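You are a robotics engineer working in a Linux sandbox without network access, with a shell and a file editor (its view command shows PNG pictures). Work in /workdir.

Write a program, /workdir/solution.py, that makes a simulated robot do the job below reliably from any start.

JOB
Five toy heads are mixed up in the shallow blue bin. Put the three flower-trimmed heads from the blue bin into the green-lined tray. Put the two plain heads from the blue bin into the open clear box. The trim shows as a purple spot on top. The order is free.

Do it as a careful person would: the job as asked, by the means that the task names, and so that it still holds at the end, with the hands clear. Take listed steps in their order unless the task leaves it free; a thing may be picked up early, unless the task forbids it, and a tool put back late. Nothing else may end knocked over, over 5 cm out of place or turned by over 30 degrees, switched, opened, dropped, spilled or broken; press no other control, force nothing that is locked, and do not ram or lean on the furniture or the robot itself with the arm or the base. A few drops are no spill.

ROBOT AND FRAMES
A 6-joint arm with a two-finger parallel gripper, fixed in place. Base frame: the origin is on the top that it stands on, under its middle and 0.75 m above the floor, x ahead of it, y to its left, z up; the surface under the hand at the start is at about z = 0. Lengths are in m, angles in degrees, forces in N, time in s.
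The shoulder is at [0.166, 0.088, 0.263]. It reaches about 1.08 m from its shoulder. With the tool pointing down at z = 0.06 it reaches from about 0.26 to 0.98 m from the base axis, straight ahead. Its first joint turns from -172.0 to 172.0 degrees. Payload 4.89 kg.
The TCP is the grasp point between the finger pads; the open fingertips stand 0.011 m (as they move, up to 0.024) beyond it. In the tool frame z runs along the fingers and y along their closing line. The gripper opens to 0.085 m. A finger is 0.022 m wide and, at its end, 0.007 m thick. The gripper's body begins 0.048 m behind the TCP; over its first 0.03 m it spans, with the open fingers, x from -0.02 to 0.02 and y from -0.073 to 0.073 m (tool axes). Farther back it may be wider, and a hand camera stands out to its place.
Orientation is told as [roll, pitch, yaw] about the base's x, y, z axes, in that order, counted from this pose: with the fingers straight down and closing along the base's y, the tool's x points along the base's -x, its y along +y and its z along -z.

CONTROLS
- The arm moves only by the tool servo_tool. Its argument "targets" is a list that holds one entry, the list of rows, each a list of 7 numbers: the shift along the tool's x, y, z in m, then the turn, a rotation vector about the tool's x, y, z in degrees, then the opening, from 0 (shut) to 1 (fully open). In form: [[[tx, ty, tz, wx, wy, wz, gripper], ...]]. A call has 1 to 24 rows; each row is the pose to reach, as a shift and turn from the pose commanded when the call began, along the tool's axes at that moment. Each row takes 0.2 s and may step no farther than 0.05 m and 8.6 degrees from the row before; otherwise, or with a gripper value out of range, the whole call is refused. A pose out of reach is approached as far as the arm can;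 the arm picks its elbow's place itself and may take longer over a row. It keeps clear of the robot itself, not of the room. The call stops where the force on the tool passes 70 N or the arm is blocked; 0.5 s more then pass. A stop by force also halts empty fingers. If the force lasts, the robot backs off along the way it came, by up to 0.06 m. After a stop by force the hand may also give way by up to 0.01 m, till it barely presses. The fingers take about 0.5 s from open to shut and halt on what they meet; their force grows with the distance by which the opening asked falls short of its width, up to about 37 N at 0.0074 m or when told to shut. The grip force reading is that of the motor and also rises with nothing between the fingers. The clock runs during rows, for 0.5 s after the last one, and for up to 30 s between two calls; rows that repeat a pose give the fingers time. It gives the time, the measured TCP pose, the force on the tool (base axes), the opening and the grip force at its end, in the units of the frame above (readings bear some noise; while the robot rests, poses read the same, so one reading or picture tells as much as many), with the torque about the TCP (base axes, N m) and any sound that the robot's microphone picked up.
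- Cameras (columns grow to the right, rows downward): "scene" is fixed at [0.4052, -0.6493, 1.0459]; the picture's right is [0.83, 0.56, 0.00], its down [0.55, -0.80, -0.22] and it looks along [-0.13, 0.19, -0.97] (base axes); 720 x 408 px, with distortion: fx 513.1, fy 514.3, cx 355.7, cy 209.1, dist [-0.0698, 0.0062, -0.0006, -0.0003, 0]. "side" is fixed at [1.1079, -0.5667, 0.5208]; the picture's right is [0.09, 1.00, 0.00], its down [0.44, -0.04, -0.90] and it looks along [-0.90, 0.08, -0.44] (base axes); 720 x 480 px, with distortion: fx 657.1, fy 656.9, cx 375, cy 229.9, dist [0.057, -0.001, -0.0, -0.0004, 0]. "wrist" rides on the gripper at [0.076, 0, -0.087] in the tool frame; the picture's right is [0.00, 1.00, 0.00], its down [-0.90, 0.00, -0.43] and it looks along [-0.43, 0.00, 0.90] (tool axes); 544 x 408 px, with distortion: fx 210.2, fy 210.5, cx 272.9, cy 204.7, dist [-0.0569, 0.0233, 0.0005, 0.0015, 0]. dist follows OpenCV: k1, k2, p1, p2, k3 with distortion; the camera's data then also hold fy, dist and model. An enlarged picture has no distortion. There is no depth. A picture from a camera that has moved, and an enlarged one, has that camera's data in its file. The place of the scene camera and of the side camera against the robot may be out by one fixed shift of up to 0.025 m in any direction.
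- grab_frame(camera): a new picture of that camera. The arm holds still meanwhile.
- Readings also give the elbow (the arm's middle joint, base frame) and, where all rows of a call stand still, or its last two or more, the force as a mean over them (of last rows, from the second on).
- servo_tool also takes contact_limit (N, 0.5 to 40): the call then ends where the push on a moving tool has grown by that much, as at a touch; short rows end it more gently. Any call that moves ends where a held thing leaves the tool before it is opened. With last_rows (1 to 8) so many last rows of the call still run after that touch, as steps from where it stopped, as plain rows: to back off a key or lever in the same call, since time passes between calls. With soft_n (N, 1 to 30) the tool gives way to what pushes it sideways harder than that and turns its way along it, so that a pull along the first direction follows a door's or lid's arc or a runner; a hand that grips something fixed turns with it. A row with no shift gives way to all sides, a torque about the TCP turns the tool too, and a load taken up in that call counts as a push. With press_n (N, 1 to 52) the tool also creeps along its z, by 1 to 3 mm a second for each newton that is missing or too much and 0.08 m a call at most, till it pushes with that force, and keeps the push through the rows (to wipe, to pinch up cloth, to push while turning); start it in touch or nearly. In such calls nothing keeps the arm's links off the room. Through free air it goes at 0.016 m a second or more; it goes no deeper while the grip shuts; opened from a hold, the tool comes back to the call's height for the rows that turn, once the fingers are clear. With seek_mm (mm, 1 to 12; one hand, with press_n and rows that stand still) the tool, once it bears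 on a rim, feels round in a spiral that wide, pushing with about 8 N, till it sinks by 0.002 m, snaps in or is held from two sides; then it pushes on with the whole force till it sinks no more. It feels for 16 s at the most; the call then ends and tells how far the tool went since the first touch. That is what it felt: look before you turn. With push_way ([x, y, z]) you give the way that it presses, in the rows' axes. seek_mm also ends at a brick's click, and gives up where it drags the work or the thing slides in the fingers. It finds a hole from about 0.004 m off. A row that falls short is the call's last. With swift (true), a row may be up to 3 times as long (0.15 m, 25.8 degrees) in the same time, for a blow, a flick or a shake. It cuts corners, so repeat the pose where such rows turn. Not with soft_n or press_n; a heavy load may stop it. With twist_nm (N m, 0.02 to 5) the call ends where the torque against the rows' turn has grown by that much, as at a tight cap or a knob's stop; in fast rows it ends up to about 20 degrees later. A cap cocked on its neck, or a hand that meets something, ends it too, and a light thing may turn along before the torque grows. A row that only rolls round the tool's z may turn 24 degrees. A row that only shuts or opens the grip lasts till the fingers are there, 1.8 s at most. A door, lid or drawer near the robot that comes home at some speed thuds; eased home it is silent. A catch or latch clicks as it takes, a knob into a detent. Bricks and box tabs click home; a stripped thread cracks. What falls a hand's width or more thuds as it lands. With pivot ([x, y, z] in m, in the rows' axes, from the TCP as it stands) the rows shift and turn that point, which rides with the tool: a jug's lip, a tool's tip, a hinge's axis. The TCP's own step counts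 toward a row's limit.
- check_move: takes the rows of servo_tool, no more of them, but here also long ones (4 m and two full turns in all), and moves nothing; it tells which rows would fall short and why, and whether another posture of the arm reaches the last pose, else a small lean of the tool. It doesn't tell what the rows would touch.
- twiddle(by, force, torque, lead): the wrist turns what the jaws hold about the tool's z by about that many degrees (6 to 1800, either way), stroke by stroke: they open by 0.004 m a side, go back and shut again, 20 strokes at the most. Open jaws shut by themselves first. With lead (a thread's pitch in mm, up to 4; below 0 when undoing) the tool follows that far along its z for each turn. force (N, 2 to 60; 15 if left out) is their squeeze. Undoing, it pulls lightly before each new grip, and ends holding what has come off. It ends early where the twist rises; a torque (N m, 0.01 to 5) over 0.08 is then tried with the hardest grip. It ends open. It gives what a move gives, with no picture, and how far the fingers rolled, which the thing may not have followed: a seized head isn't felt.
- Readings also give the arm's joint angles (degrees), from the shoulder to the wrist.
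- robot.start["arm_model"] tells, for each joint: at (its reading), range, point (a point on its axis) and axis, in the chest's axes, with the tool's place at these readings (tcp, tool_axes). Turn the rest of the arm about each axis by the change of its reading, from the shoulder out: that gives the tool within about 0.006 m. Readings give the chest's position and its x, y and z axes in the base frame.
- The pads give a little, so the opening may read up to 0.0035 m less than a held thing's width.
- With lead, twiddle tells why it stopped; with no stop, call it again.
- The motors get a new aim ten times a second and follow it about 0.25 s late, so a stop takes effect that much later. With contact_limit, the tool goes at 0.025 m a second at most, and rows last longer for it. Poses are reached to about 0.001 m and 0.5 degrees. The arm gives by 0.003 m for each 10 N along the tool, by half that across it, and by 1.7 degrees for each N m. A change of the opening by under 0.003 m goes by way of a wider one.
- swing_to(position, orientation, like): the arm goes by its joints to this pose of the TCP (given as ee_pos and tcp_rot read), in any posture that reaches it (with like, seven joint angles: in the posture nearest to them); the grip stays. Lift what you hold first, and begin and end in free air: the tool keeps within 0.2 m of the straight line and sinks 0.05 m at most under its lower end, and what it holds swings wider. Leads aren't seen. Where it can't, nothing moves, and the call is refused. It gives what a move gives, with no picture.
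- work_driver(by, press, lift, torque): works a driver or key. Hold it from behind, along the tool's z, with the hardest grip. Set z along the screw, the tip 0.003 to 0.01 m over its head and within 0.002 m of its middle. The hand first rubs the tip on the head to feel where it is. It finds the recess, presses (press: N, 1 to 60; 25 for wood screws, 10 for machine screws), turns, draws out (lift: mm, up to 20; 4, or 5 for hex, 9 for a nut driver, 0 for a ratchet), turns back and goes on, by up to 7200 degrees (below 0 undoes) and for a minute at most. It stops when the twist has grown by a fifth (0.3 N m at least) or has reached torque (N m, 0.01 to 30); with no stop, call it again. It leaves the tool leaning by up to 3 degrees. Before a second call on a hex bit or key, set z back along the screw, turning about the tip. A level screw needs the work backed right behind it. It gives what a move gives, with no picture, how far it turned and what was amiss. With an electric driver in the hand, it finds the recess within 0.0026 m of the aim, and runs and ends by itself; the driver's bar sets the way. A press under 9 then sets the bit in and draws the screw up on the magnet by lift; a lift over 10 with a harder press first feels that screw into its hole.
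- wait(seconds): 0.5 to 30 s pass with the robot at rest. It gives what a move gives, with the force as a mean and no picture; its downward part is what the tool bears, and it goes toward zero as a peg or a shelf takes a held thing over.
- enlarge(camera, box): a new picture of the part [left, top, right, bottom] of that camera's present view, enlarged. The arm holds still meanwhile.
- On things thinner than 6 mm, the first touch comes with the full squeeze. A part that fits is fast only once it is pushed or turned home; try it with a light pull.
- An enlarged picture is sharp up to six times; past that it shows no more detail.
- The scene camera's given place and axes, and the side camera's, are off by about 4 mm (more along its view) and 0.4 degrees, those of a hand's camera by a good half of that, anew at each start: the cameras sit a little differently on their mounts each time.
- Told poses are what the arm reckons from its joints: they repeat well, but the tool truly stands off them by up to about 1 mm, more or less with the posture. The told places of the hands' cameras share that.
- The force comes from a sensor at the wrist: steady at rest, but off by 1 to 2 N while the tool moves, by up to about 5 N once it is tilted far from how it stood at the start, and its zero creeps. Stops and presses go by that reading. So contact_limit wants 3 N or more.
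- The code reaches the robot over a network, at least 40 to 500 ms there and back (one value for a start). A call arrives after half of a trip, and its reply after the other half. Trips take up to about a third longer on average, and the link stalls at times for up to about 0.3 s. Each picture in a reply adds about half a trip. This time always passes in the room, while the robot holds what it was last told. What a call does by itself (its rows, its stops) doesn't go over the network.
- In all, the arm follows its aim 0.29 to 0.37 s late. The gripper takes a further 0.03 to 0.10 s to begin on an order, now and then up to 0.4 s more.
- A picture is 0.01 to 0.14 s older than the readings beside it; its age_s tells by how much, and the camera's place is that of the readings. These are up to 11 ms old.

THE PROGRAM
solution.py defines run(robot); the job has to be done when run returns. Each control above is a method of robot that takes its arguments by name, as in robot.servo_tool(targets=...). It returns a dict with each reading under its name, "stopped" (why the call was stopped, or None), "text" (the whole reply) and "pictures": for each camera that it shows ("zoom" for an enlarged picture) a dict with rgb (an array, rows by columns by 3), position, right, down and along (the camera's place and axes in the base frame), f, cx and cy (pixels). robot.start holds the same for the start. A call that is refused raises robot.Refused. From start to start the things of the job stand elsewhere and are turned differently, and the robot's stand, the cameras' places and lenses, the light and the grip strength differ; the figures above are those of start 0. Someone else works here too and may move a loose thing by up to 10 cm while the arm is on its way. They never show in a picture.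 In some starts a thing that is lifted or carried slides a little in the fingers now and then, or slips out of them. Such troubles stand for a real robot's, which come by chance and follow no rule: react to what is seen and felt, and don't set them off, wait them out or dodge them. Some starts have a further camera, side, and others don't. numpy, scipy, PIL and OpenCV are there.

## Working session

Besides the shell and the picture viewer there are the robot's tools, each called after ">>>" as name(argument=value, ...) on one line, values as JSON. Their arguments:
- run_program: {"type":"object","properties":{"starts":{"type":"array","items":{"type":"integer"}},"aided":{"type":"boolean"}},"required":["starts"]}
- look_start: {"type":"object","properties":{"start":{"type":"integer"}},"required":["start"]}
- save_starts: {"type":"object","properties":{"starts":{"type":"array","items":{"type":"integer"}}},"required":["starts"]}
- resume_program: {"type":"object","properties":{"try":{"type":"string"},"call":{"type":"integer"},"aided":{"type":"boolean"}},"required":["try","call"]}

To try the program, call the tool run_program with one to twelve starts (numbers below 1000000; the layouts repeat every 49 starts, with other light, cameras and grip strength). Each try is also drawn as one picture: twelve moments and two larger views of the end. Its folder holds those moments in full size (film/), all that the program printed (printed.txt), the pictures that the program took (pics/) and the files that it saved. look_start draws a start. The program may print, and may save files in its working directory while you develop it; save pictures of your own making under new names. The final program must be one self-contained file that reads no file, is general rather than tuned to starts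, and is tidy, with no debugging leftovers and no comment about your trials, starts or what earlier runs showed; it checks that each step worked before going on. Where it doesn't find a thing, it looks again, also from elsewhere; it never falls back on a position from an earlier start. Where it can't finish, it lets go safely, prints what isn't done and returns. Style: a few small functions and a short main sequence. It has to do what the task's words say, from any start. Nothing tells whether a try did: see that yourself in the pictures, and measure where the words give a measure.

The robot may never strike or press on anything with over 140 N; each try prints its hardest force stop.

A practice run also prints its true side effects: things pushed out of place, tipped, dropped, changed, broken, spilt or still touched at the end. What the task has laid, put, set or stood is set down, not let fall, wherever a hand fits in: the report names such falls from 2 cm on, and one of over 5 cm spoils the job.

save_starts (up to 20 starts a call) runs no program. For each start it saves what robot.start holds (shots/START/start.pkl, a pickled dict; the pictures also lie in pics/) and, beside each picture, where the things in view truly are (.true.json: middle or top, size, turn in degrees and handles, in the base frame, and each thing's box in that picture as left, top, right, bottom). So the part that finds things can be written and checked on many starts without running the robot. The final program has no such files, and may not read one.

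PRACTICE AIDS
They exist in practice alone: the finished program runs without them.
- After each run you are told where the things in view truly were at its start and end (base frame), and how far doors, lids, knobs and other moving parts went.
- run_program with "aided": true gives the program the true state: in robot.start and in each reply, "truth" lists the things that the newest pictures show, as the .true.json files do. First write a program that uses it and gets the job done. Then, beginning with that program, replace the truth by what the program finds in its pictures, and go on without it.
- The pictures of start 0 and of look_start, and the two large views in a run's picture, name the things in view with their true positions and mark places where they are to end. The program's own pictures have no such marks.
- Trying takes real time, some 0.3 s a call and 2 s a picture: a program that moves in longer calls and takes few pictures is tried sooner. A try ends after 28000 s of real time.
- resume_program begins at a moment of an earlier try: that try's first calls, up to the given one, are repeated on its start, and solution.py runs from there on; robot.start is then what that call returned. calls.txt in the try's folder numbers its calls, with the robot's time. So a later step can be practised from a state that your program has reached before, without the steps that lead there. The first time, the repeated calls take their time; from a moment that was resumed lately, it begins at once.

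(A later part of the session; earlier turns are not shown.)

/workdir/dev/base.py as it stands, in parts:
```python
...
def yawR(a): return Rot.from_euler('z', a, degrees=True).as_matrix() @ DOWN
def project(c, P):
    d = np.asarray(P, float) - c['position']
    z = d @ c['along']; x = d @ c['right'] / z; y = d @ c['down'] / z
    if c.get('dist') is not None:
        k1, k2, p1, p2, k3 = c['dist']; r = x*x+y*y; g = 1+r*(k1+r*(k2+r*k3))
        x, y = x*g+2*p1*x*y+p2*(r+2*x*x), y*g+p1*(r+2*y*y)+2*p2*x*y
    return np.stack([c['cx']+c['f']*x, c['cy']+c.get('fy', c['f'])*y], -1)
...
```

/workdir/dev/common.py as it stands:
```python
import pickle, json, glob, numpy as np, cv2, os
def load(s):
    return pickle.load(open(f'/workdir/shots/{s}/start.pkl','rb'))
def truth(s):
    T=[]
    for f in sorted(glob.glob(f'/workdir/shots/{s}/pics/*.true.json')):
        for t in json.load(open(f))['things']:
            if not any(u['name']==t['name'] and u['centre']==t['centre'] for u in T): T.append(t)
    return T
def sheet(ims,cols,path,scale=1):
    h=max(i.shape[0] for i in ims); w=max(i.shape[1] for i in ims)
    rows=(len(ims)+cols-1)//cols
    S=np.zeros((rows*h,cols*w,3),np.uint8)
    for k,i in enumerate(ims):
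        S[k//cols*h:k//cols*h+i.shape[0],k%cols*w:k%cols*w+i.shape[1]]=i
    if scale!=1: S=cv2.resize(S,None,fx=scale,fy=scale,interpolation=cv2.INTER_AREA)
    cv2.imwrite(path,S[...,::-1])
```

View /workdir/dev/e0.png

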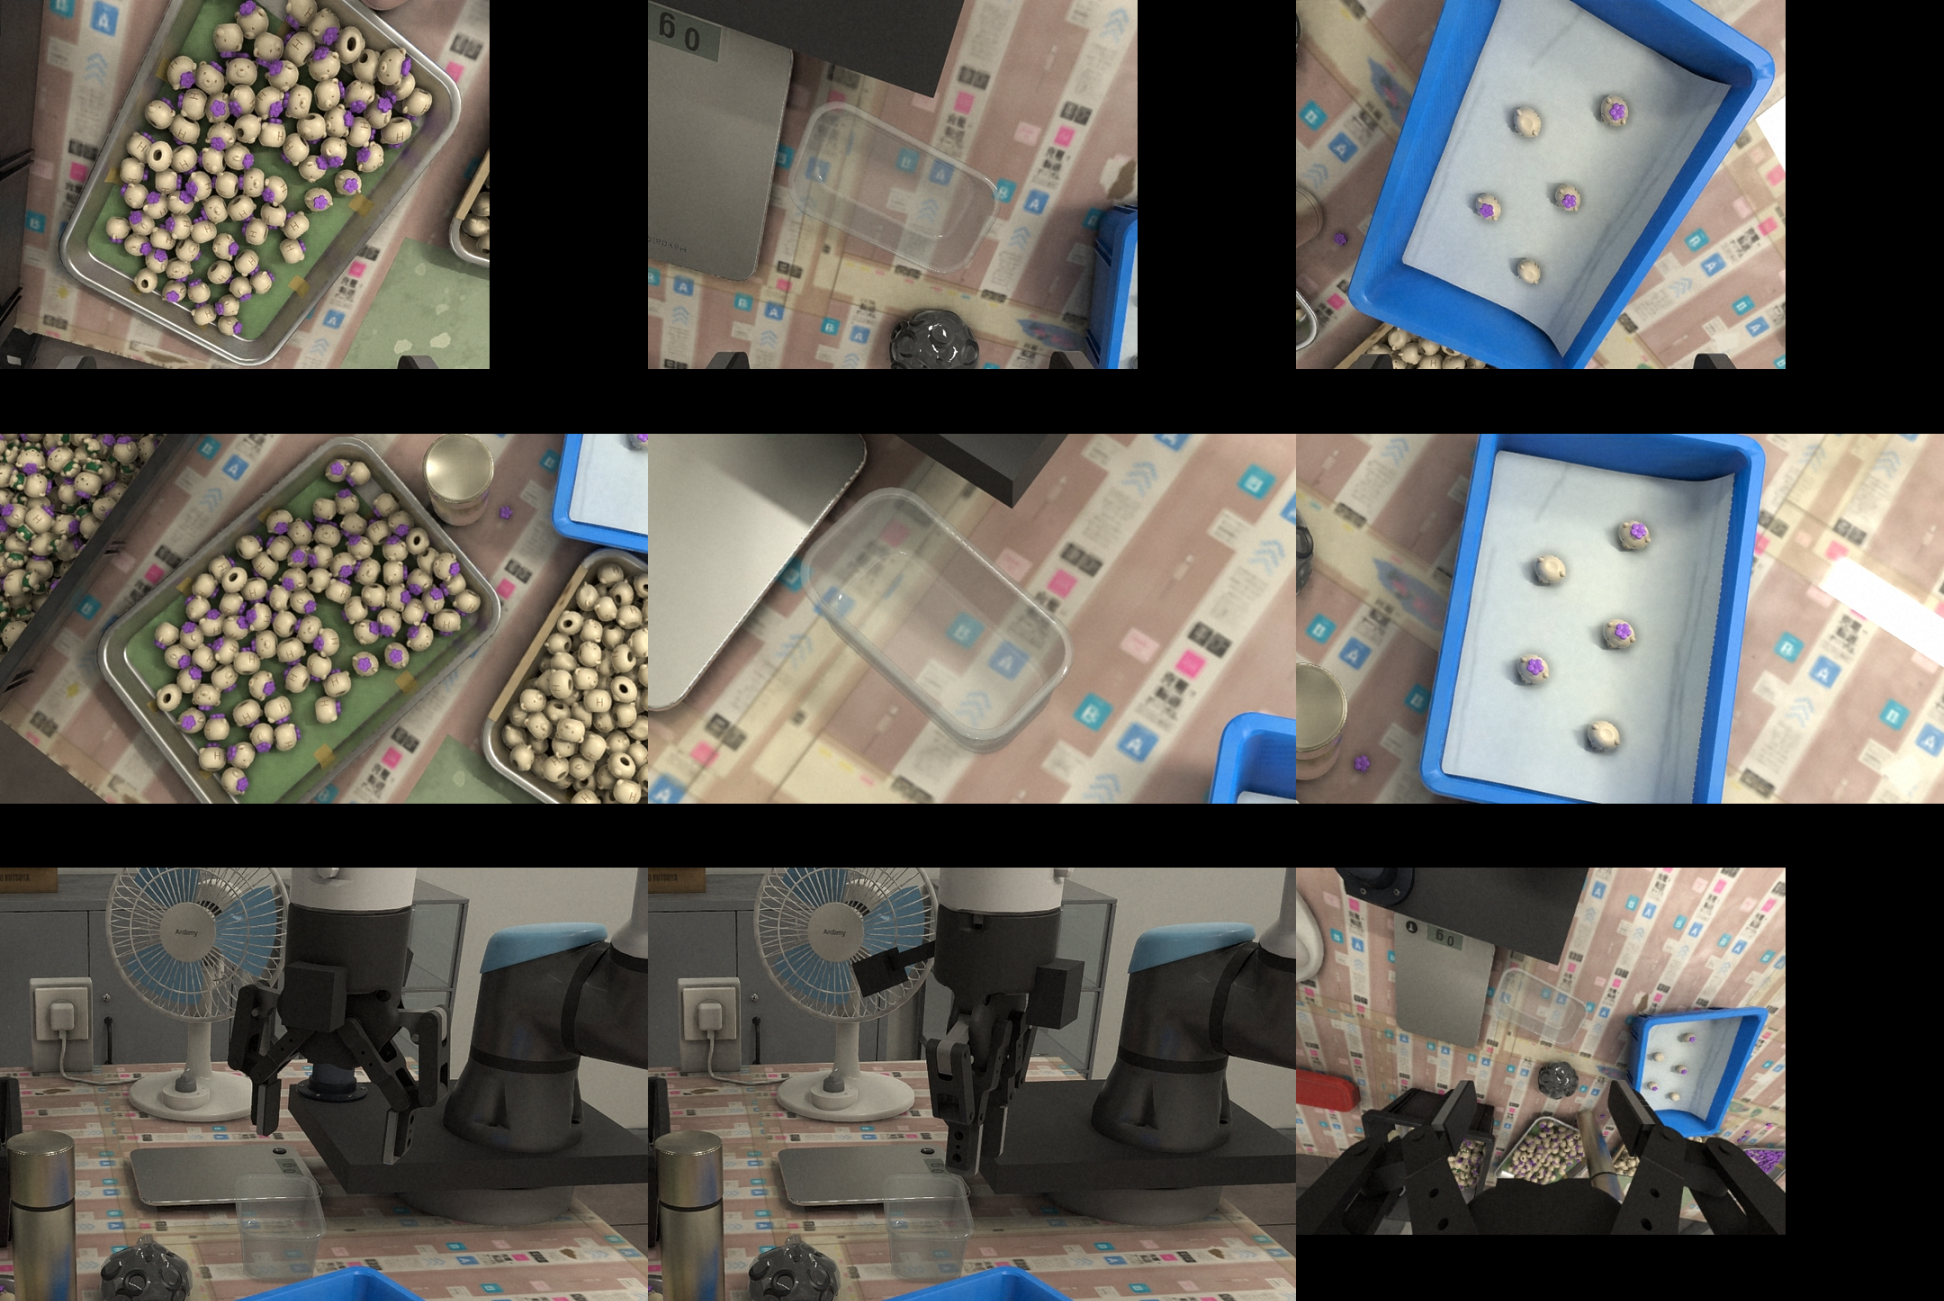

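View /workdir/dev/e2.png

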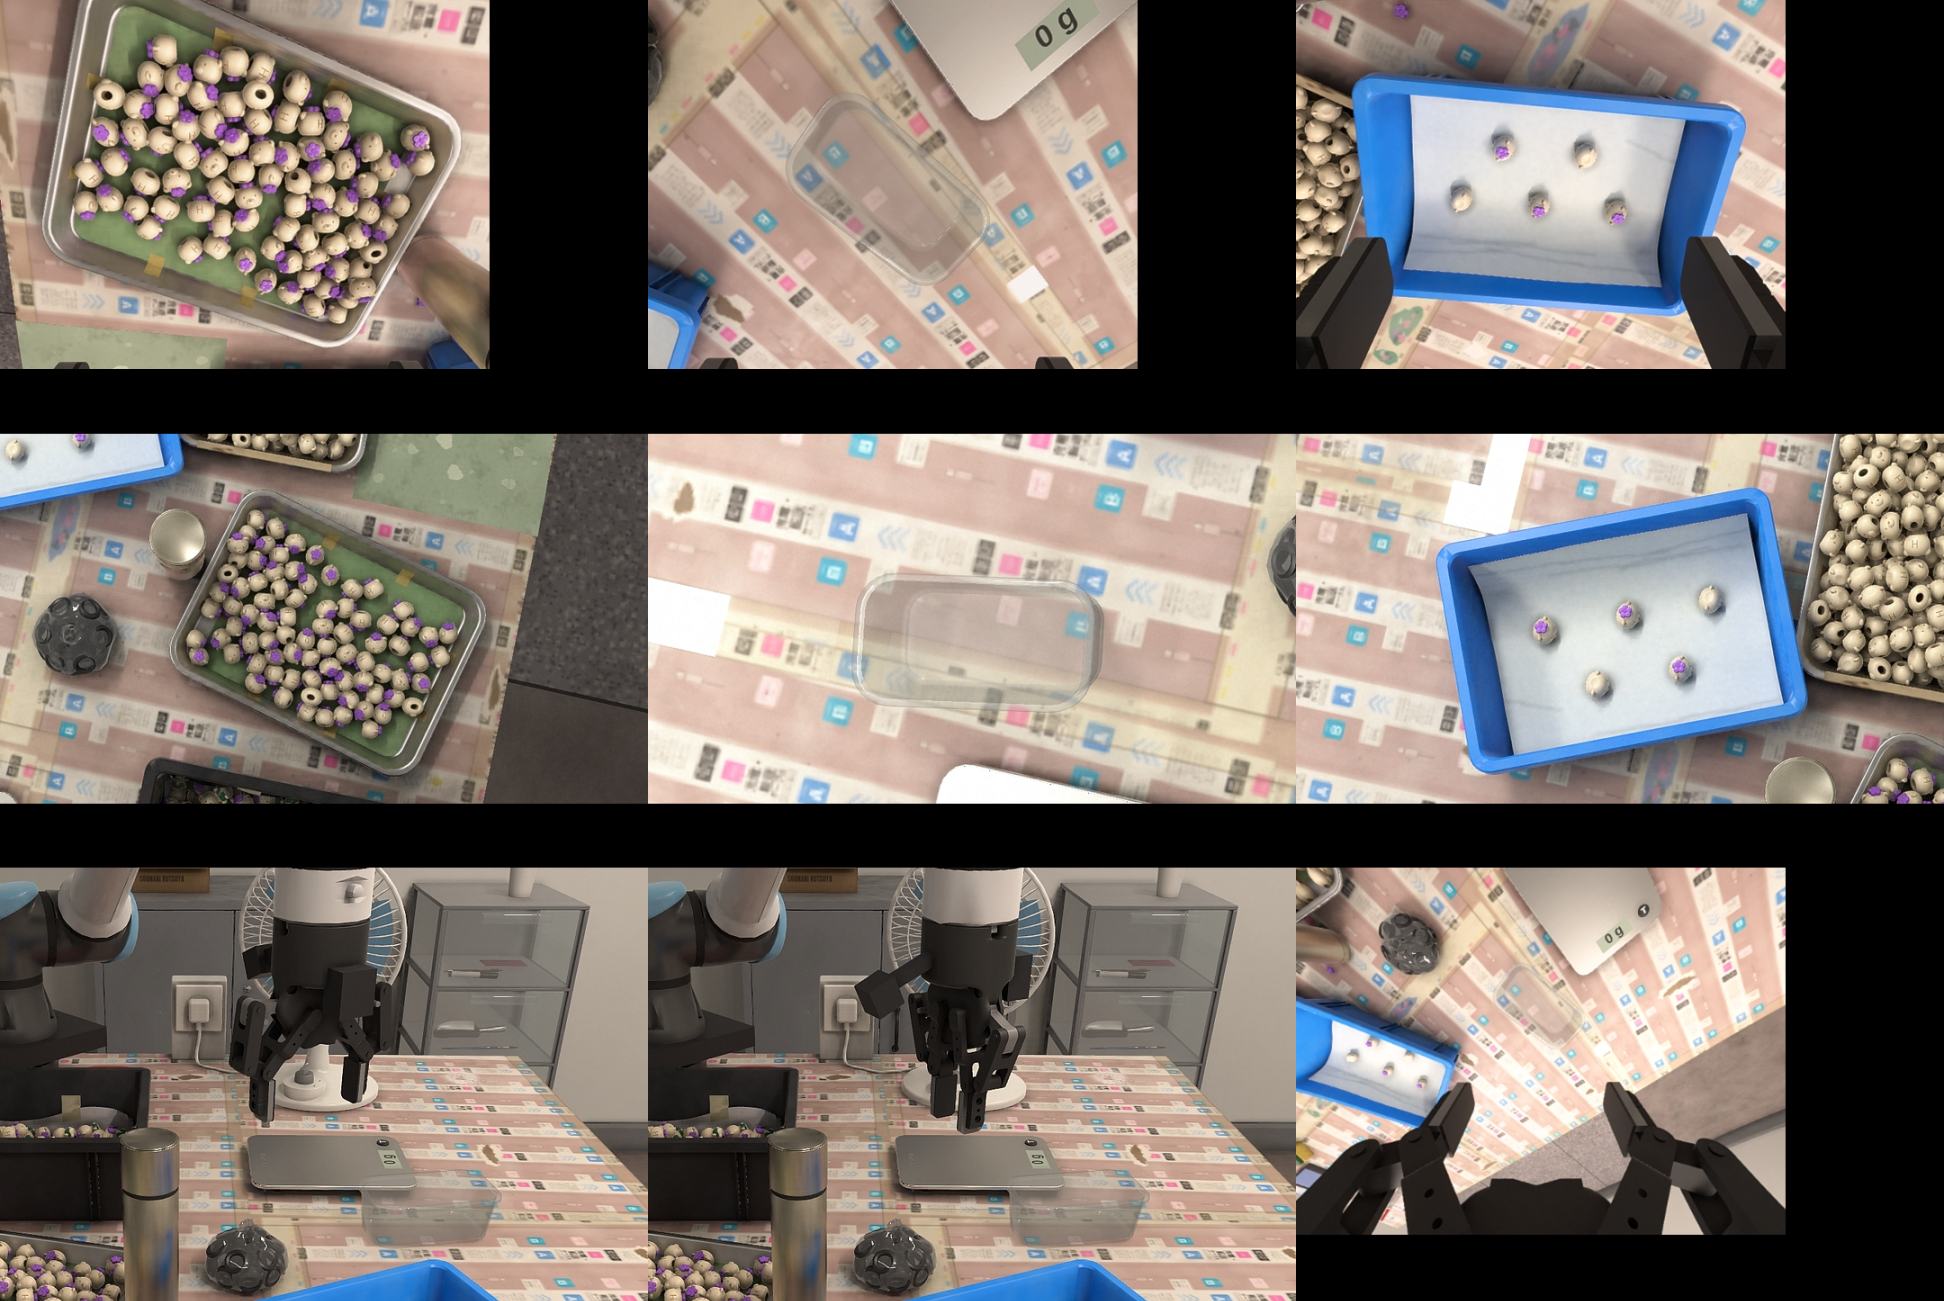

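```bash
cd /workdir/dev; python3 -c "
from common import *
from base import *
L=dict(pickle.load(open('../runs/004_start0/log.pkl','rb')))
ims=[]
for tag,p,yaw in (('grip2',[0.4838, -0.3469, 0.2701],50.8),('grip1',[0.4832, -0.3472, 0.271],-39.2)):
    c=L[tag]; R=yawR(yaw)
    im=np.clip((c['rgb']/255.)**0.55*255,0,255).astype(np.uint8)
    S=3; im=cv2.resize(im,None,fx=S,fy=S,interpolation=cv2.INTER_CUBIC)
    for x in np.arange(-0.08,0.101,0.02):
        for z in np.arange(-0.16,0.021,0.02):
            u=(project(c,np.array(p)+R@[x,0,z])+.5)*S
            cv2.circle(im,tuple(u.astype(int)),3,(255,0,0) if abs(x)<1e-6 or abs(z)<1e-6 else (0,255,0),-1)
    ims.append(im[0:1100,600:1600])
sheet(ims,2,'g.png')
"
```

```text
(no output)
```

View /workdir/dev/g.png

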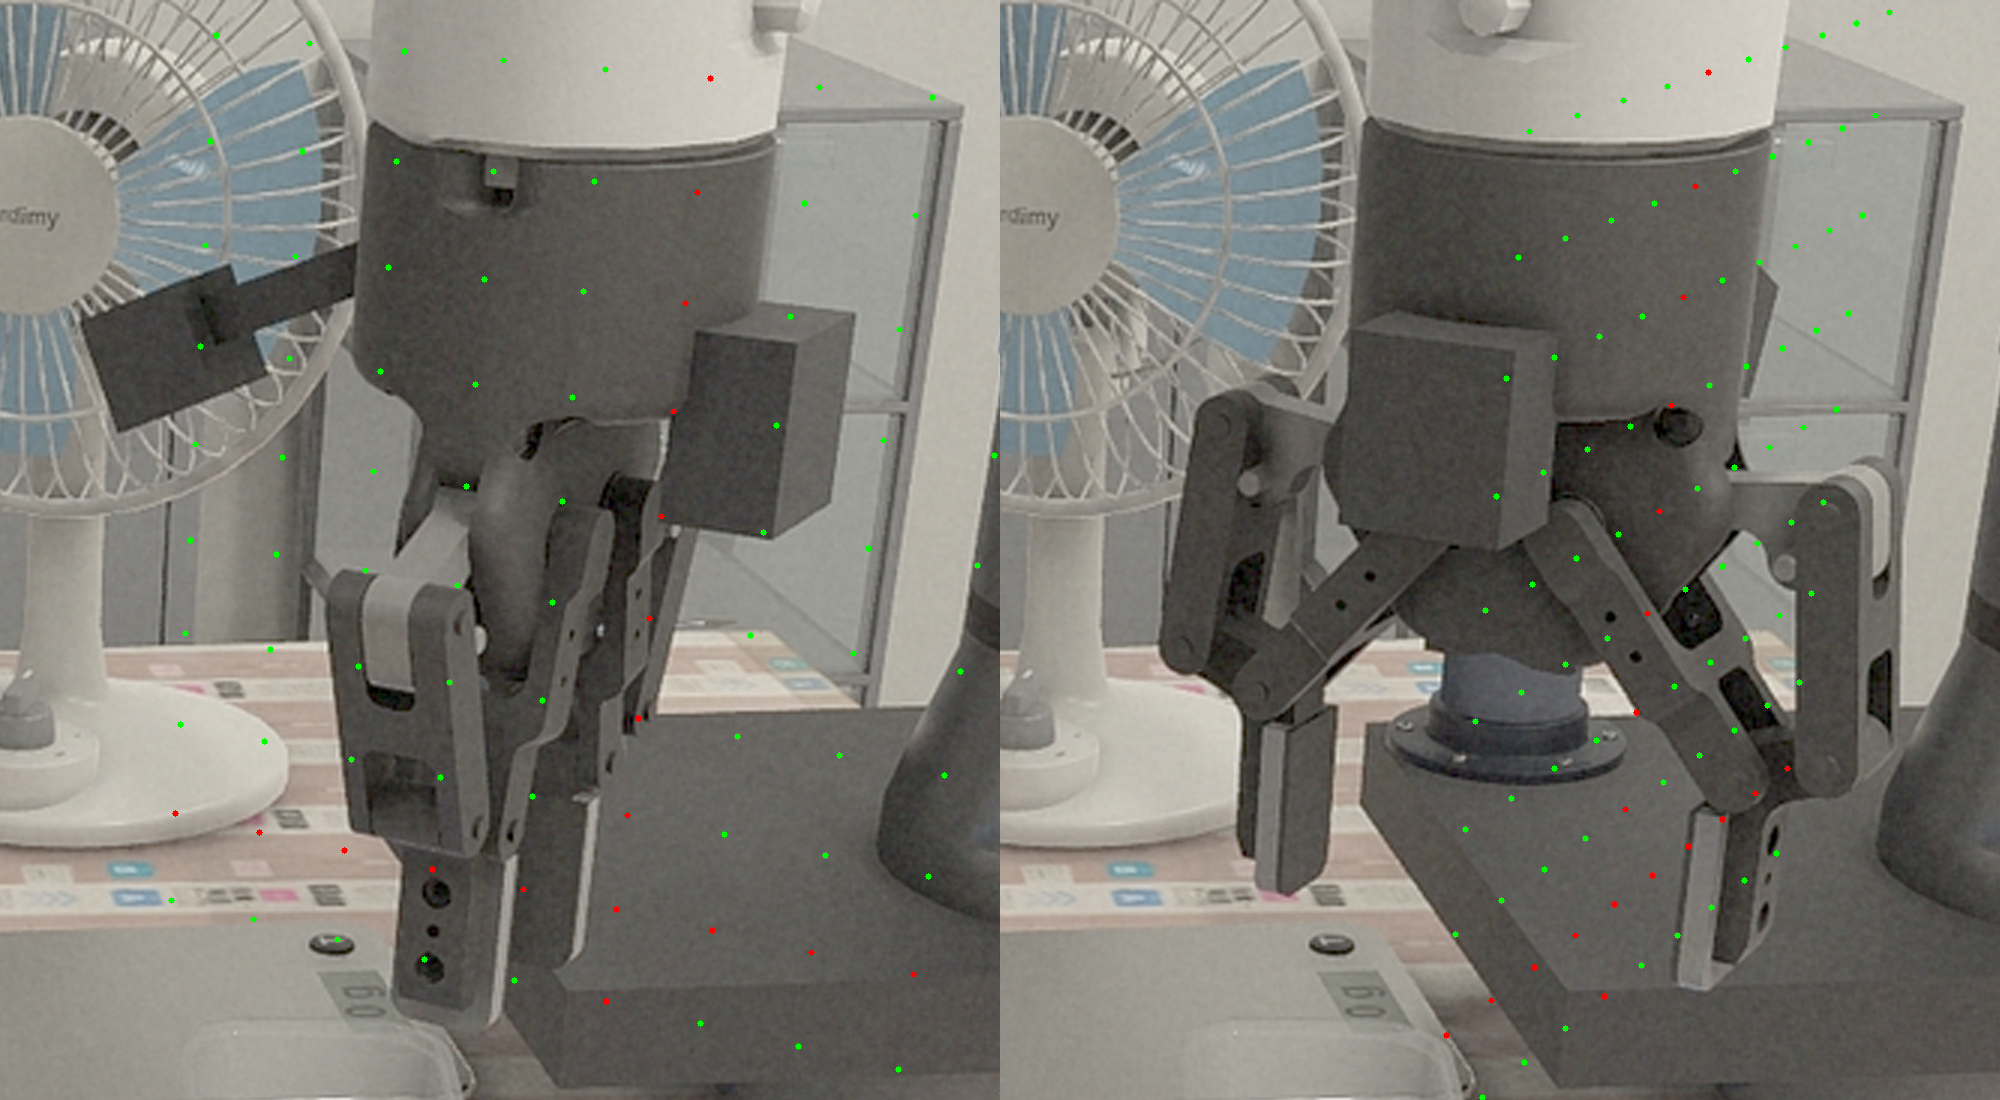

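```bash
cd /workdir/dev; cat > kin.py <<'E'
import numpy as np
from scipy.spatial.transform import Rotation as Rot
DOWN = np.diag([-1.0, 1.0, -1.0])
UP=np.array([0,0,1.])
SH=np.array([0.06,0,0.263])
def unit(v): return v/np.linalg.norm(v,axis=-1,keepdims=True)
def ik(p,R):
    z=R[...,2]; w3=p-0.242*z; d=w3-SH
    rho=np.hypot(d[:,0],d[:,1]); j1=np.arctan2(d[:,1],d[:,0])-np.arcsin(np.clip(0.134/rho,-1,1))
    out=np.stack([np.cos(j1),np.sin(j1),0*j1],-1); left=np.cross(UP,out)
    e=unit(np.cross(z,left)); w2=w3-0.1*e; w1=w2-0.127*left
    a=((w1-SH)*out).sum(-1); b=w1[:,2]-SH[2]; L=np.hypot(a,b)
    c=(L*L-0.425**2-0.392**2)/(2*0.425*0.392); bend=np.arccos(np.clip(c,-1,1))
    rise=np.arctan2(b,a)+np.arctan2(0.392*np.sin(bend),0.425+0.392*np.cos(bend))
    el=SH+0.007*left+0.425*(np.cos(rise)[:,None]*out+np.sin(rise)[:,None]*UP)
    roll=np.arctan2((np.cross(e,-R[...,0])*z).sum(-1),-(e*R[...,0]).sum(-1))
    return dict(j1=np.degrees(j1),bend=np.degrees(bend),roll=np.degrees(roll),el=el,w1=w1,w2=w2,w3=w3,left=left,e=e,z=z,j2=90-np.degrees(rise))
def hand(g):
    S=[]
    for sx in(-1,1):
        for sy in(-1,1):
            S+=[(sx*.007,sy*(g/2+.004),.019,.004),(sx*.005,sy*(g/2+.007),.003,.007),(sx*.008,sy*(g/2+.016),-.022,.013),(sx*.008,sy*(g/2+.024),-.045,.013),(sx*.008,sy*.055,-.07,.014)]
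    S+=[(0,0,-.075,.03),(.08,0,-.097,.023),(.055,0,-.112,.012),(-.035,0,-.097,.026)]+[(0,0,z,.041) for z in(-.11,-.135,-.16,-.185)]
    return np.array(S)
def spheres(p,R,k,g):
    H=hand(g); P=[p[:,None]+np.einsum('nij,kj->nki',R,H[:,:3])]; r=[H[:,3]]
    for a,b,n,rad in((k['el'],k['w1'],14,.041),(k['w1']-.03*k['left'],k['w2'],6,.043),(k['w2']-.03*k['e'],k['w3'],5,.043),(k['w3']-.03*k['z'],k['w3']+.05*k['z'],4,.043)):
        t=np.linspace(0,1,n)[None,:,None]; P.append(a[:,None]*(1-t)+b[:,None]*t); r.append(np.full(n,rad))
    return np.concatenate(P,1),np.concatenate(r)
def cyl(P,c,r,top):
    a=np.linalg.norm(P[...,:2]-c,axis=-1)-r; b=P[...,2]-top
    return np.hypot(np.maximum(a,0),np.maximum(b,0))+np.minimum(np.maximum(a,b),0)
def walls(P,c,yaw,half,top,th):
    cs,sn=np.cos(np.radians(yaw)),np.sin(np.radians(yaw)); d=P[...,:2]-c
    u=np.abs(d[...,0]*cs+d[...,1]*sn)-half[0]; v=np.abs(-d[...,0]*sn+d[...,1]*cs)-half[1]
    a=np.abs(np.maximum(u,v)+th/2)-th/2; b=P[...,2]-top
    return np.hypot(np.maximum(a,0),np.maximum(b,0))+np.minimum(np.maximum(a,b),0)
def orient(lean,az,tw):
    lean,az,tw=np.broadcast_arrays(lean,az,tw)
    return (Rot.from_euler('ZYZ',np.stack([az,-lean,tw],-1).reshape(-1,3),degrees=True).as_matrix()@DOWN)
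E
python3 -c "
from kin import *
k=ik(np.array([[0.8667, -0.2355, 0.2697]]),orient(0.,73.6,0.)); print({a:np.round(b,3) for a,b in k.items()})
heads=np.array([[0.932, -0.293, 0.014],[1.033, -0.203, 0.014],[1.003, -0.278, 0.014],[0.974, -0.352, 0.014],[0.962, -0.218, 0.014]])
for i,h in enumerate(heads):
    print(h)
    for lean in range(0,66,5):
        az,tw=np.meshgrid(np.arange(-180,180,3.),[0,180,-15,15,165,195,-30,30,150,210]); az=az.ravel(); tw=tw.ravel()
        R=orient(float(lean),az,tw); p=h-0.016*R[...,2]
        k=ik(p,R); P,r=spheres(p,R,k,0.04)
        fl=(cyl(P,[0.751,-0.316],0.028,0.22)-r).min(1)
        wl=(walls(P,[0.976,-0.265],-21,(0.106,0.1525),0.078,0.016)-r).min(1)
        oh=np.min([(np.linalg.norm(P-o,axis=-1)-r-0.014).min(1) for j,o in enumerate(heads) if j!=i],0)
        sc=np.where((k['bend']>12)&(abs(k['roll'])<170),np.minimum(fl,wl+0.005),-1)
        j=sc.argmax()
        if sc[j]>-1: print('   lean',lean,'az',az[j],'tw',tw[j],'flask %.3f wall %.3f heads %.3f bend %.0f roll %.0f'%(fl[j],wl[j],oh[j],k['bend'][j],k['roll'][j]))
"
```

```text
{'j1': array([-25.449]), 'bend': array([38.736]), 'roll': array([-99.049]), 'el': array([[ 0.368, -0.139,  0.521]]), 'w1': array([[ 0.722, -0.307,  0.512]]), 'w2': array([[ 0.776, -0.193,  0.512]]), 'w3': array([[ 0.867, -0.236,  0.512]]), 'left': array([[ 0.43 ,  0.903, -0.   ]]), 'e': array([[ 0.903, -0.43 ,  0.   ]]), 'z': array([[ 0.,  0., -1.]]), 'j2': array([52.623])}
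[ 0.932 -0.293  0.014]
   lean 0 az -24.0 tw 0 flask 0.014 wall 0.026 heads 0.032 bend 15 roll -3
   lean 5 az 75.0 tw 30 flask 0.016 wall 0.006 heads 0.027 bend 13 roll -133
   lean 10 az 72.0 tw 30 flask 0.015 wall 0.005 heads 0.028 bend 13 roll -132
   lean 15 az 69.0 tw -30 flask 0.013 wall 0.004 heads 0.018 bend 15 roll -70
   lean 20 az 69.0 tw 150 flask 0.005 wall 0.004 heads 0.016 bend 14 roll 108
   lean 25 az -105.0 tw 210 flask -0.001 wall 0.003 heads 0.015 bend 15 roll -126
   lean 30 az -105.0 tw 210 flask 0.007 wall 0.002 heads 0.013 bend 13 roll -125
   lean 35 az -102.0 tw 210 flask 0.013 wall 0.001 heads 0.013 bend 18 roll -127
   lean 40 az -102.0 tw 210 flask 0.027 wall 0.000 heads 0.011 bend 17 roll -126
   lean 45 az -102.0 tw 210 flask 0.041 wall -0.003 heads 0.007 bend 14 roll -125
   lean 50 az -99.0 tw 210 flask 0.048 wall -0.007 heads 0.000 bend 20 roll -129
   lean 55 az -99.0 tw 210 flask 0.059 wall -0.012 heads -0.004 bend 17 roll -128
   lean 60 az -99.0 tw 210 flask 0.070 wall -0.017 heads -0.006 bend 13 roll -128
   lean 65 az -96.0 tw 0 flask 0.074 wall -0.021 heads 0.001 bend 17 roll 75
[ 1.033 -0.203  0.014]
   lean 20 az -36.0 tw 150 flask 0.014 wall 0.003 heads 0.013 bend 14 roll -133
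   lean 25 az -45.0 tw 150 flask 0.026 wall 0.002 heads 0.014 bend 21 roll -124
   lean 30 az -57.0 tw -30 flask 0.053 wall 0.001 heads 0.016 bend 17 roll 68
   lean 35 az -33.0 tw 150 flask 0.004 wall -0.001 heads 0.004 bend 39 roll -137
   lean 40 az -30.0 tw 150 flask 0.001 wall -0.001 heads 0.000 bend 44 roll -140
   lean 45 az -30.0 tw 150 flask 0.005 wall -0.003 heads -0.002 bend 46 roll -141
   lean 50 az -33.0 tw 150 flask 0.018 wall -0.009 heads -0.002 bend 46 roll -139
   lean 55 az -39.0 tw 180 flask 0.040 wall -0.018 heads 0.000 bend 43 roll -165
   lean 60 az 3.0 tw 30 flask -0.024 wall -0.029 heads 0.003 bend 50 roll -45
   lean 65 az 12.0 tw 0 flask -0.033 wall -0.035 heads -0.004 bend 45 roll -20
[ 1.003 -0.278  0.014]
   lean 15 az -3.0 tw 15 flask -0.017 wall 0.014 heads 0.018 bend 13 roll -37
   lean 20 az 24.0 tw -15 flask -0.014 wall 0.008 heads 0.020 bend 14 roll -36
   lean 25 az -66.0 tw 0 flask -0.002 wall 0.012 heads 0.020 bend 12 roll 44
   lean 30 az -69.0 tw 210 flask 0.007 wall 0.029 heads 0.012 bend 16 roll -164
   lean 35 az -72.0 tw 150 flask 0.020 wall 0.023 heads 0.006 bend 17 roll -101
   lean 40 az -75.0 tw 195 flask 0.035 wall 0.029 heads 0.009 bend 14 roll -143
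   lean 45 az -75.0 tw 195 flask 0.045 wall 0.026 heads 0.005 bend 15 roll -144
   lean 50 az -72.0 tw 195 flask 0.047 wall 0.017 heads 0.000 bend 21 roll -150
   lean 55 az -72.0 tw 210 flask 0.057 wall 0.005 heads -0.006 bend 18 roll -167
   lean 60 az -69.0 tw 0 flask 0.058 wall -0.011 heads -0.001 bend 18 roll 36
   lean 65 az -66.0 tw 30 flask 0.058 wall -0.028 heads -0.006 bend 16 roll -1
[ 0.974 -0.352  0.014]
   lean 15 az -3.0 tw 0 flask -0.011 wall -0.008 heads 0.022 bend 16 roll -27
   lean 20 az -63.0 tw 30 flask -0.027 wall 0.001 heads 0.018 bend 14 roll 6
   lean 25 az 33.0 tw 150 flask -0.035 wall -0.021 heads 0.027 bend 13 roll 144
   lean 30 az 36.0 tw 0 flask -0.032 wall -0.014 heads 0.026 bend 17 roll -70
   lean 35 az 39.0 tw -15 flask -0.020 wall -0.019 heads 0.027 bend 17 roll -59
   lean 40 az -81.0 tw 0 flask -0.014 wall 0.024 heads -0.001 bend 15 roll 54
   lean 45 az -81.0 tw 0 flask -0.008 wall 0.024 heads -0.012 bend 16 roll 52
   lean 50 az -81.0 tw -30 flask -0.001 wall 0.021 heads -0.010 bend 15 roll 81
   lean 55 az -78.0 tw -30 flask -0.000 wall 0.013 heads -0.015 bend 18 roll 75
   lean 60 az -75.0 tw -30 flask 0.000 wall -0.003 heads -0.020 bend 19 roll 68
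   lean 65 az -72.0 tw 180 flask -0.000 wall -0.020 heads -0.007 bend 16 roll -150
[ 0.962 -0.218  0.014]
   lean 5 az -87.0 tw 30 flask 0.015 wall 0.013 heads 0.025 bend 13 roll 36
   lean 10 az -87.0 tw 210 flask 0.015 wall 0.010 heads 0.024 bend 18 roll -143
   lean 15 az -84.0 tw 210 flask 0.015 wall 0.009 heads 0.025 bend 24 roll -145
   lean 20 az -81.0 tw 210 flask 0.018 wall 0.007 heads 0.026 bend 30 roll -147
   lean 25 az -66.0 tw 30 flask 0.010 wall 0.005 heads 0.033 bend 43 roll 16
   lean 30 az -96.0 tw 210 flask 0.062 wall 0.002 heads 0.017 bend 14 roll -129
   lean 35 az -69.0 tw 30 flask 0.040 wall -0.003 heads 0.032 bend 46 roll 19
   lean 40 az -72.0 tw 30 flask 0.057 wall -0.007 heads 0.031 bend 45 roll 22
   lean 45 az -81.0 tw 30 flask 0.083 wall -0.012 heads 0.025 bend 37 roll 32
   lean 50 az -81.0 tw 0 flask 0.096 wall -0.020 heads 0.024 bend 36 roll 61
   lean 55 az -81.0 tw 0 flask 0.107 wall -0.029 heads 0.024 bend 34 roll 60
   lean 60 az -21.0 tw 0 flask 0.044 wall -0.027 heads 0.032 bend 68 roll -1
   lean 65 az -21.0 tw -30 flask 0.047 wall -0.024 heads 0.033 bend 67 roll 29
```

```bash
cd /workdir/dev; cat > study.py <<'E'
from kin import *
import kin
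heads0=np.array([[0.932, -0.293, 0.014],[1.033, -0.203, 0.014],[1.003, -0.278, 0.014],[0.974, -0.352, 0.014],[0.962, -0.218, 0.014]])
def spheres2(p,R,k,g):
    H=hand(g); P=[p[:,None]+np.einsum('nij,kj->nki',R,H[:,:3])]; r=[H[:,3]]
    for a,b,n,rad in((k['w1']+(k['el']-k['w1'])*.6,k['w1'],16,.04),(k['w1']-.03*k['left'],k['w2'],10,.04),(k['w2']-.03*k['e'],k['w3'],8,.04),(k['w3']-.03*k['z'],k['w3']+.05*k['z'],4,.04)):
        t=np.linspace(0,1,n)[None,:,None]; P.append(a[:,None]*(1-t)+b[:,None]*t); r.append(np.full(n,rad))
    return np.concatenate(P,1),np.concatenate(r)
ln,az,tw=[a.ravel() for a in np.meshgrid(np.r_[np.arange(0,12,1.5),np.arange(12,46,3.)],np.arange(-180,180,7.5),np.arange(0,360,30.))]
ok=np.abs(np.sin(np.radians(tw))*np.sin(np.radians(ln)))<0.2
ln,az,tw=ln[ok],az[ok],tw[ok]
R=orient(ln,az,tw)
U=np.array([np.cos(np.radians(-21)),np.sin(np.radians(-21))]); V=np.array([-U[1],U[0]])
for du,dv in [(0,0),(-.03,0),(-.045,0),(-.055,0),(-.04,.02),(-.035,.035),(-.07,.06)]:
    sh=du*U+dv*V; heads=heads0+[*sh,0]; print('shift',du,dv)
    for i,h in enumerate(heads):
        p=h-0.018*R[...,2]; k=ik(p,R); m=(k['bend']>10)&(abs(k['roll'])<170)
        k={a:b[m] for a,b in k.items()}; P,r=spheres2(p[m],R[m],k,0.036)
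        fl=(cyl(P,[0.751,-0.316],0.028,0.22)-r).min(1)
        wl=(walls(P,np.array([0.976,-0.265])+sh,-21,(0.106,0.1525),0.078,0.013)-r).min(1)
        oh=np.min([(np.linalg.norm(P-o,axis=-1)-r-0.014).min(1) for j,o in enumerate(heads) if j!=i],0)
        o=''
        for mx in (12,46):
            sc=np.where(ln[m]<=mx,np.minimum(np.minimum(fl,wl+0.005),oh+.01),-1); j=sc.argmax()
            o+=' | lean %4.1f az %4.0f tw %3.0f flask %.3f wall %.3f heads %.3f bend %2.0f roll %4.0f'%(ln[m][j],az[m][j],tw[m][j],fl[j],wl[j],oh[j],k['bend'][j],k['roll'][j])
        print(i,o)
E
python3 study.py
```

```text
shift 0 0
0  | lean  9.0 az   75 tw  60 flask 0.022 wall 0.020 heads 0.033 bend 10 roll -165 | lean  9.0 az   75 tw  60 flask 0.022 wall 0.020 heads 0.033 bend 10 roll -165
1  | lean 45.0 az  -68 tw   0 flask 0.106 wall -0.017 heads 0.021 bend 11 roll   47 | lean 21.0 az  -45 tw 150 flask 0.030 wall 0.007 heads 0.019 bend 10 roll -124
2  | lean 36.0 az  -75 tw   0 flask 0.032 wall 0.012 heads 0.020 bend 12 roll   53 | lean 36.0 az  -75 tw 180 flask 0.032 wall 0.030 heads 0.020 bend 12 roll -127
3  | lean 39.0 az  -82 tw   0 flask -0.008 wall 0.026 heads 0.002 bend 11 roll   56 | lean 45.0 az  -82 tw 180 flask -0.001 wall 0.028 heads 0.011 bend 13 roll -126
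4  | lean 12.0 az  -90 tw 240 flask 0.023 wall 0.017 heads 0.034 bend 18 roll -169 | lean 12.0 az  -90 tw 240 flask 0.023 wall 0.017 heads 0.034 bend 18 roll -169
shift -0.03 0
0  | lean  9.0 az  120 tw  60 flask 0.029 wall 0.025 heads 0.023 bend 12 roll  151 | lean  9.0 az  120 tw  60 flask 0.029 wall 0.025 heads 0.023 bend 12 roll  151
1  | lean 12.0 az  -45 tw 300 flask 0.025 wall 0.020 heads 0.023 bend 13 roll   86 | lean 12.0 az  -45 tw 300 flask 0.025 wall 0.020 heads 0.023 bend 13 roll   86
2  | lean  9.0 az   22 tw 300 flask 0.004 wall 0.032 heads 0.025 bend 12 roll   12 | lean 36.0 az  -82 tw 180 flask 0.034 wall 0.024 heads 0.018 bend 24 roll -118
3  | lean  6.0 az   -8 tw  30 flask 0.012 wall 0.007 heads 0.024 bend 10 roll  -52 | lean  6.0 az   -8 tw  30 flask 0.012 wall 0.007 heads 0.024 bend 10 roll  -52
4  | lean  7.5 az -142 tw  90 flask 0.029 wall 0.026 heads 0.023 bend 14 roll   33 | lean  7.5 az -142 tw  90 flask 0.029 wall 0.026 heads 0.023 bend 14 roll   33
shift -0.045 0
0  | lean 12.0 az  128 tw 180 flask 0.033 wall 0.028 heads 0.024 bend 12 roll   23 | lean 12.0 az  128 tw 180 flask 0.033 wall 0.028 heads 0.024 bend 12 roll   23
1  | lean 12.0 az  -52 tw 300 flask 0.024 wall 0.019 heads 0.027 bend 23 roll   94 | lean 12.0 az  -52 tw 300 flask 0.024 wall 0.019 heads 0.027 bend 23 roll   94
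2  | lean  7.5 az   45 tw  60 flask 0.011 wall 0.015 heads 0.023 bend 12 roll -131 | lean 36.0 az  -82 tw 180 flask 0.030 wall 0.024 heads 0.018 bend 32 roll -118
3  | lean  3.0 az    8 tw  30 flask 0.017 wall 0.014 heads 0.027 bend 12 roll  -67 | lean  3.0 az    8 tw  30 flask 0.017 wall 0.014 heads 0.027 bend 12 roll  -67
4  | lean  9.0 az -172 tw   0 flask 0.033 wall 0.030 heads 0.026 bend 11 roll  152 | lean  9.0 az -172 tw   0 flask 0.033 wall 0.030 heads 0.026 bend 11 roll  152
shift -0.055 0
0  | lean 12.0 az  150 tw 180 flask 0.033 wall 0.030 heads 0.028 bend 14 roll    2 | lean 12.0 az  150 tw 180 flask 0.033 wall 0.030 heads 0.028 bend 14 roll    2
1  | lean 12.0 az  -60 tw 300 flask 0.027 wall 0.017 heads 0.030 bend 26 roll  102 | lean 12.0 az  -60 tw 300 flask 0.027 wall 0.017 heads 0.030 bend 26 roll  102
2  | lean  3.0 az   52 tw 150 flask 0.015 wall 0.016 heads 0.029 bend 10 roll  132 | lean 36.0 az  -82 tw 180 flask 0.028 wall 0.024 heads 0.018 bend 37 roll -118
3  | lean  1.5 az  -90 tw 120 flask 0.019 wall 0.013 heads 0.027 bend 12 roll  -59 | lean  1.5 az  -90 tw 120 flask 0.019 wall 0.013 heads 0.027 bend 12 roll  -59
4  | lean 12.0 az -165 tw 180 flask 0.037 wall 0.030 heads 0.025 bend 11 roll  -34 | lean 12.0 az -165 tw 180 flask 0.037 wall 0.030 heads 0.025 bend 11 roll  -34
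shift -0.04 0.02
0  | lean 12.0 az  120 tw 180 flask 0.030 wall 0.027 heads 0.025 bend 11 roll   32 | lean 12.0 az  120 tw 180 flask 0.030 wall 0.027 heads 0.025 bend 11 roll   32
1  | lean 12.0 az  -38 tw 120 flask 0.028 wall 0.020 heads 0.021 bend 22 roll -100 | lean 12.0 az  -38 tw 120 flask 0.028 wall 0.020 heads 0.021 bend 22 roll -100
2  | lean 10.5 az  -75 tw  60 flask 0.011 wall 0.029 heads 0.026 bend 11 roll   -6 | lean 36.0 az  -75 tw 180 flask 0.037 wall 0.030 heads 0.020 bend 36 roll -126
3  | lean  9.0 az   45 tw 210 flask 0.015 wall 0.012 heads 0.033 bend 11 roll   75 | lean  9.0 az   45 tw 210 flask 0.015 wall 0.012 heads 0.033 bend 11 roll   75
4  | lean  7.5 az -165 tw 120 flask 0.037 wall 0.030 heads 0.024 bend 12 roll   26 | lean  7.5 az -165 tw 120 flask 0.037 wall 0.030 heads 0.024 bend 12 roll   26
shift -0.035 0.035
0  | lean  9.0 az  128 tw 210 flask 0.027 wall 0.026 heads 0.033 bend 13 roll   -4 | lean  9.0 az  128 tw 210 flask 0.027 wall 0.026 heads 0.033 bend 13 roll   -4
1  | lean 12.0 az  -30 tw 120 flask 0.036 wall 0.021 heads 0.020 bend 17 roll -107 | lean 12.0 az  -30 tw 120 flask 0.036 wall 0.021 heads 0.020 bend 17 roll -107
2  | lean 12.0 az  -68 tw  30 flask 0.012 wall 0.023 heads 0.026 bend 13 roll   17 | lean 30.0 az  -75 tw 180 flask 0.037 wall 0.030 heads 0.024 bend 29 roll -124
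3  | lean  7.5 az   30 tw 210 flask 0.013 wall 0.013 heads 0.028 bend 11 roll   91 | lean 42.0 az  -90 tw 180 flask 0.021 wall 0.018 heads 0.010 bend 23 roll -112
4  | lean  6.0 az -150 tw 150 flask 0.039 wall 0.030 heads 0.031 bend 15 roll  -18 | lean  6.0 az -150 tw 150 flask 0.039 wall 0.030 heads 0.031 bend 15 roll  -18
shift -0.07 0.06
0  | lean 12.0 az  158 tw 180 flask 0.030 wall 0.033 heads 0.031 bend 23 roll   -1 | lean 15.0 az -172 tw 150 flask 0.034 wall 0.043 heads 0.027 bend 14 roll    2
1  | lean 12.0 az  -15 tw  60 flask 0.034 wall 0.022 heads 0.032 bend 37 roll  -61 | lean 12.0 az  -15 tw  60 flask 0.034 wall 0.022 heads 0.032 bend 37 roll  -61
2  | lean  9.0 az -105 tw  90 flask 0.036 wall 0.032 heads 0.026 bend 11 roll   -3 | lean  9.0 az -105 tw  90 flask 0.036 wall 0.032 heads 0.026 bend 11 roll   -3
3  | lean  6.0 az -128 tw 150 flask 0.018 wall 0.014 heads 0.026 bend 13 roll  -46 | lean 45.0 az  -75 tw 180 flask 0.028 wall 0.024 heads 0.013 bend 51 roll -130
4  | lean  9.0 az  158 tw 180 flask 0.042 wall 0.037 heads 0.033 bend 23 roll    4 | lean  9.0 az  158 tw 180 flask 0.042 wall 0.037 heads 0.033 bend 23 roll    4
```

```bash
cd /workdir/dev; cat > ortho.py <<'E'
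from common import *
from base import *
def ortho(c,ctr,yaw,half,z,res):
    u,v=np.meshgrid(np.arange(-half[0],half[0]+1e-9,res),np.arange(-half[1],half[1]+1e-9,res))
    cs,sn=np.cos(np.radians(yaw)),np.sin(np.radians(yaw))
    P=np.stack([ctr[0]+cs*u-sn*v,ctr[1]+sn*u+cs*v,z+0*u],-1)
    m=project(c,P).astype(np.float32)
    return cv2.remap(c['rgb'],m[...,0],m[...,1],cv2.INTER_CUBIC)
def grid(im,half,res,step=0.02):
    im=im.copy()
    for x in np.arange(-.2,.201,step):
        for y in np.arange(-.2,.201,step):
            cv2.circle(im,(int(round((x+half[0])/res)),int(round((y+half[1])/res))),2,(255,0,0) if abs(x)<1e-6 or abs(y)<1e-6 else (0,255,255),-1)
    return im
E
python3 -c "
from ortho import *
L=dict(pickle.load(open('../runs/004_start0/log.pkl','rb')));M=dict(pickle.load(open('../runs/004_start2/log.pkl','rb')))
h=(0.18,0.14);r=0.0004
ims=[grid(ortho(M['tray_wz'],(0.586,-0.413),31,h,0.012,r),h,r),grid(ortho(L['bin_wz'],(0.478,-0.348),114,h,0.078,r),h,r)]
h=(0.108,0.06);r=0.00024
ims+=[grid(ortho(L['box_wz'],(0.149,-0.29),171,h,0.061,r),h,r),grid(ortho(M['box_wz'],(0.823,0.07),55,h,0.061,r),h,r)]
sheet(ims,2,'o.png')
"
```

```text
(no output)
```

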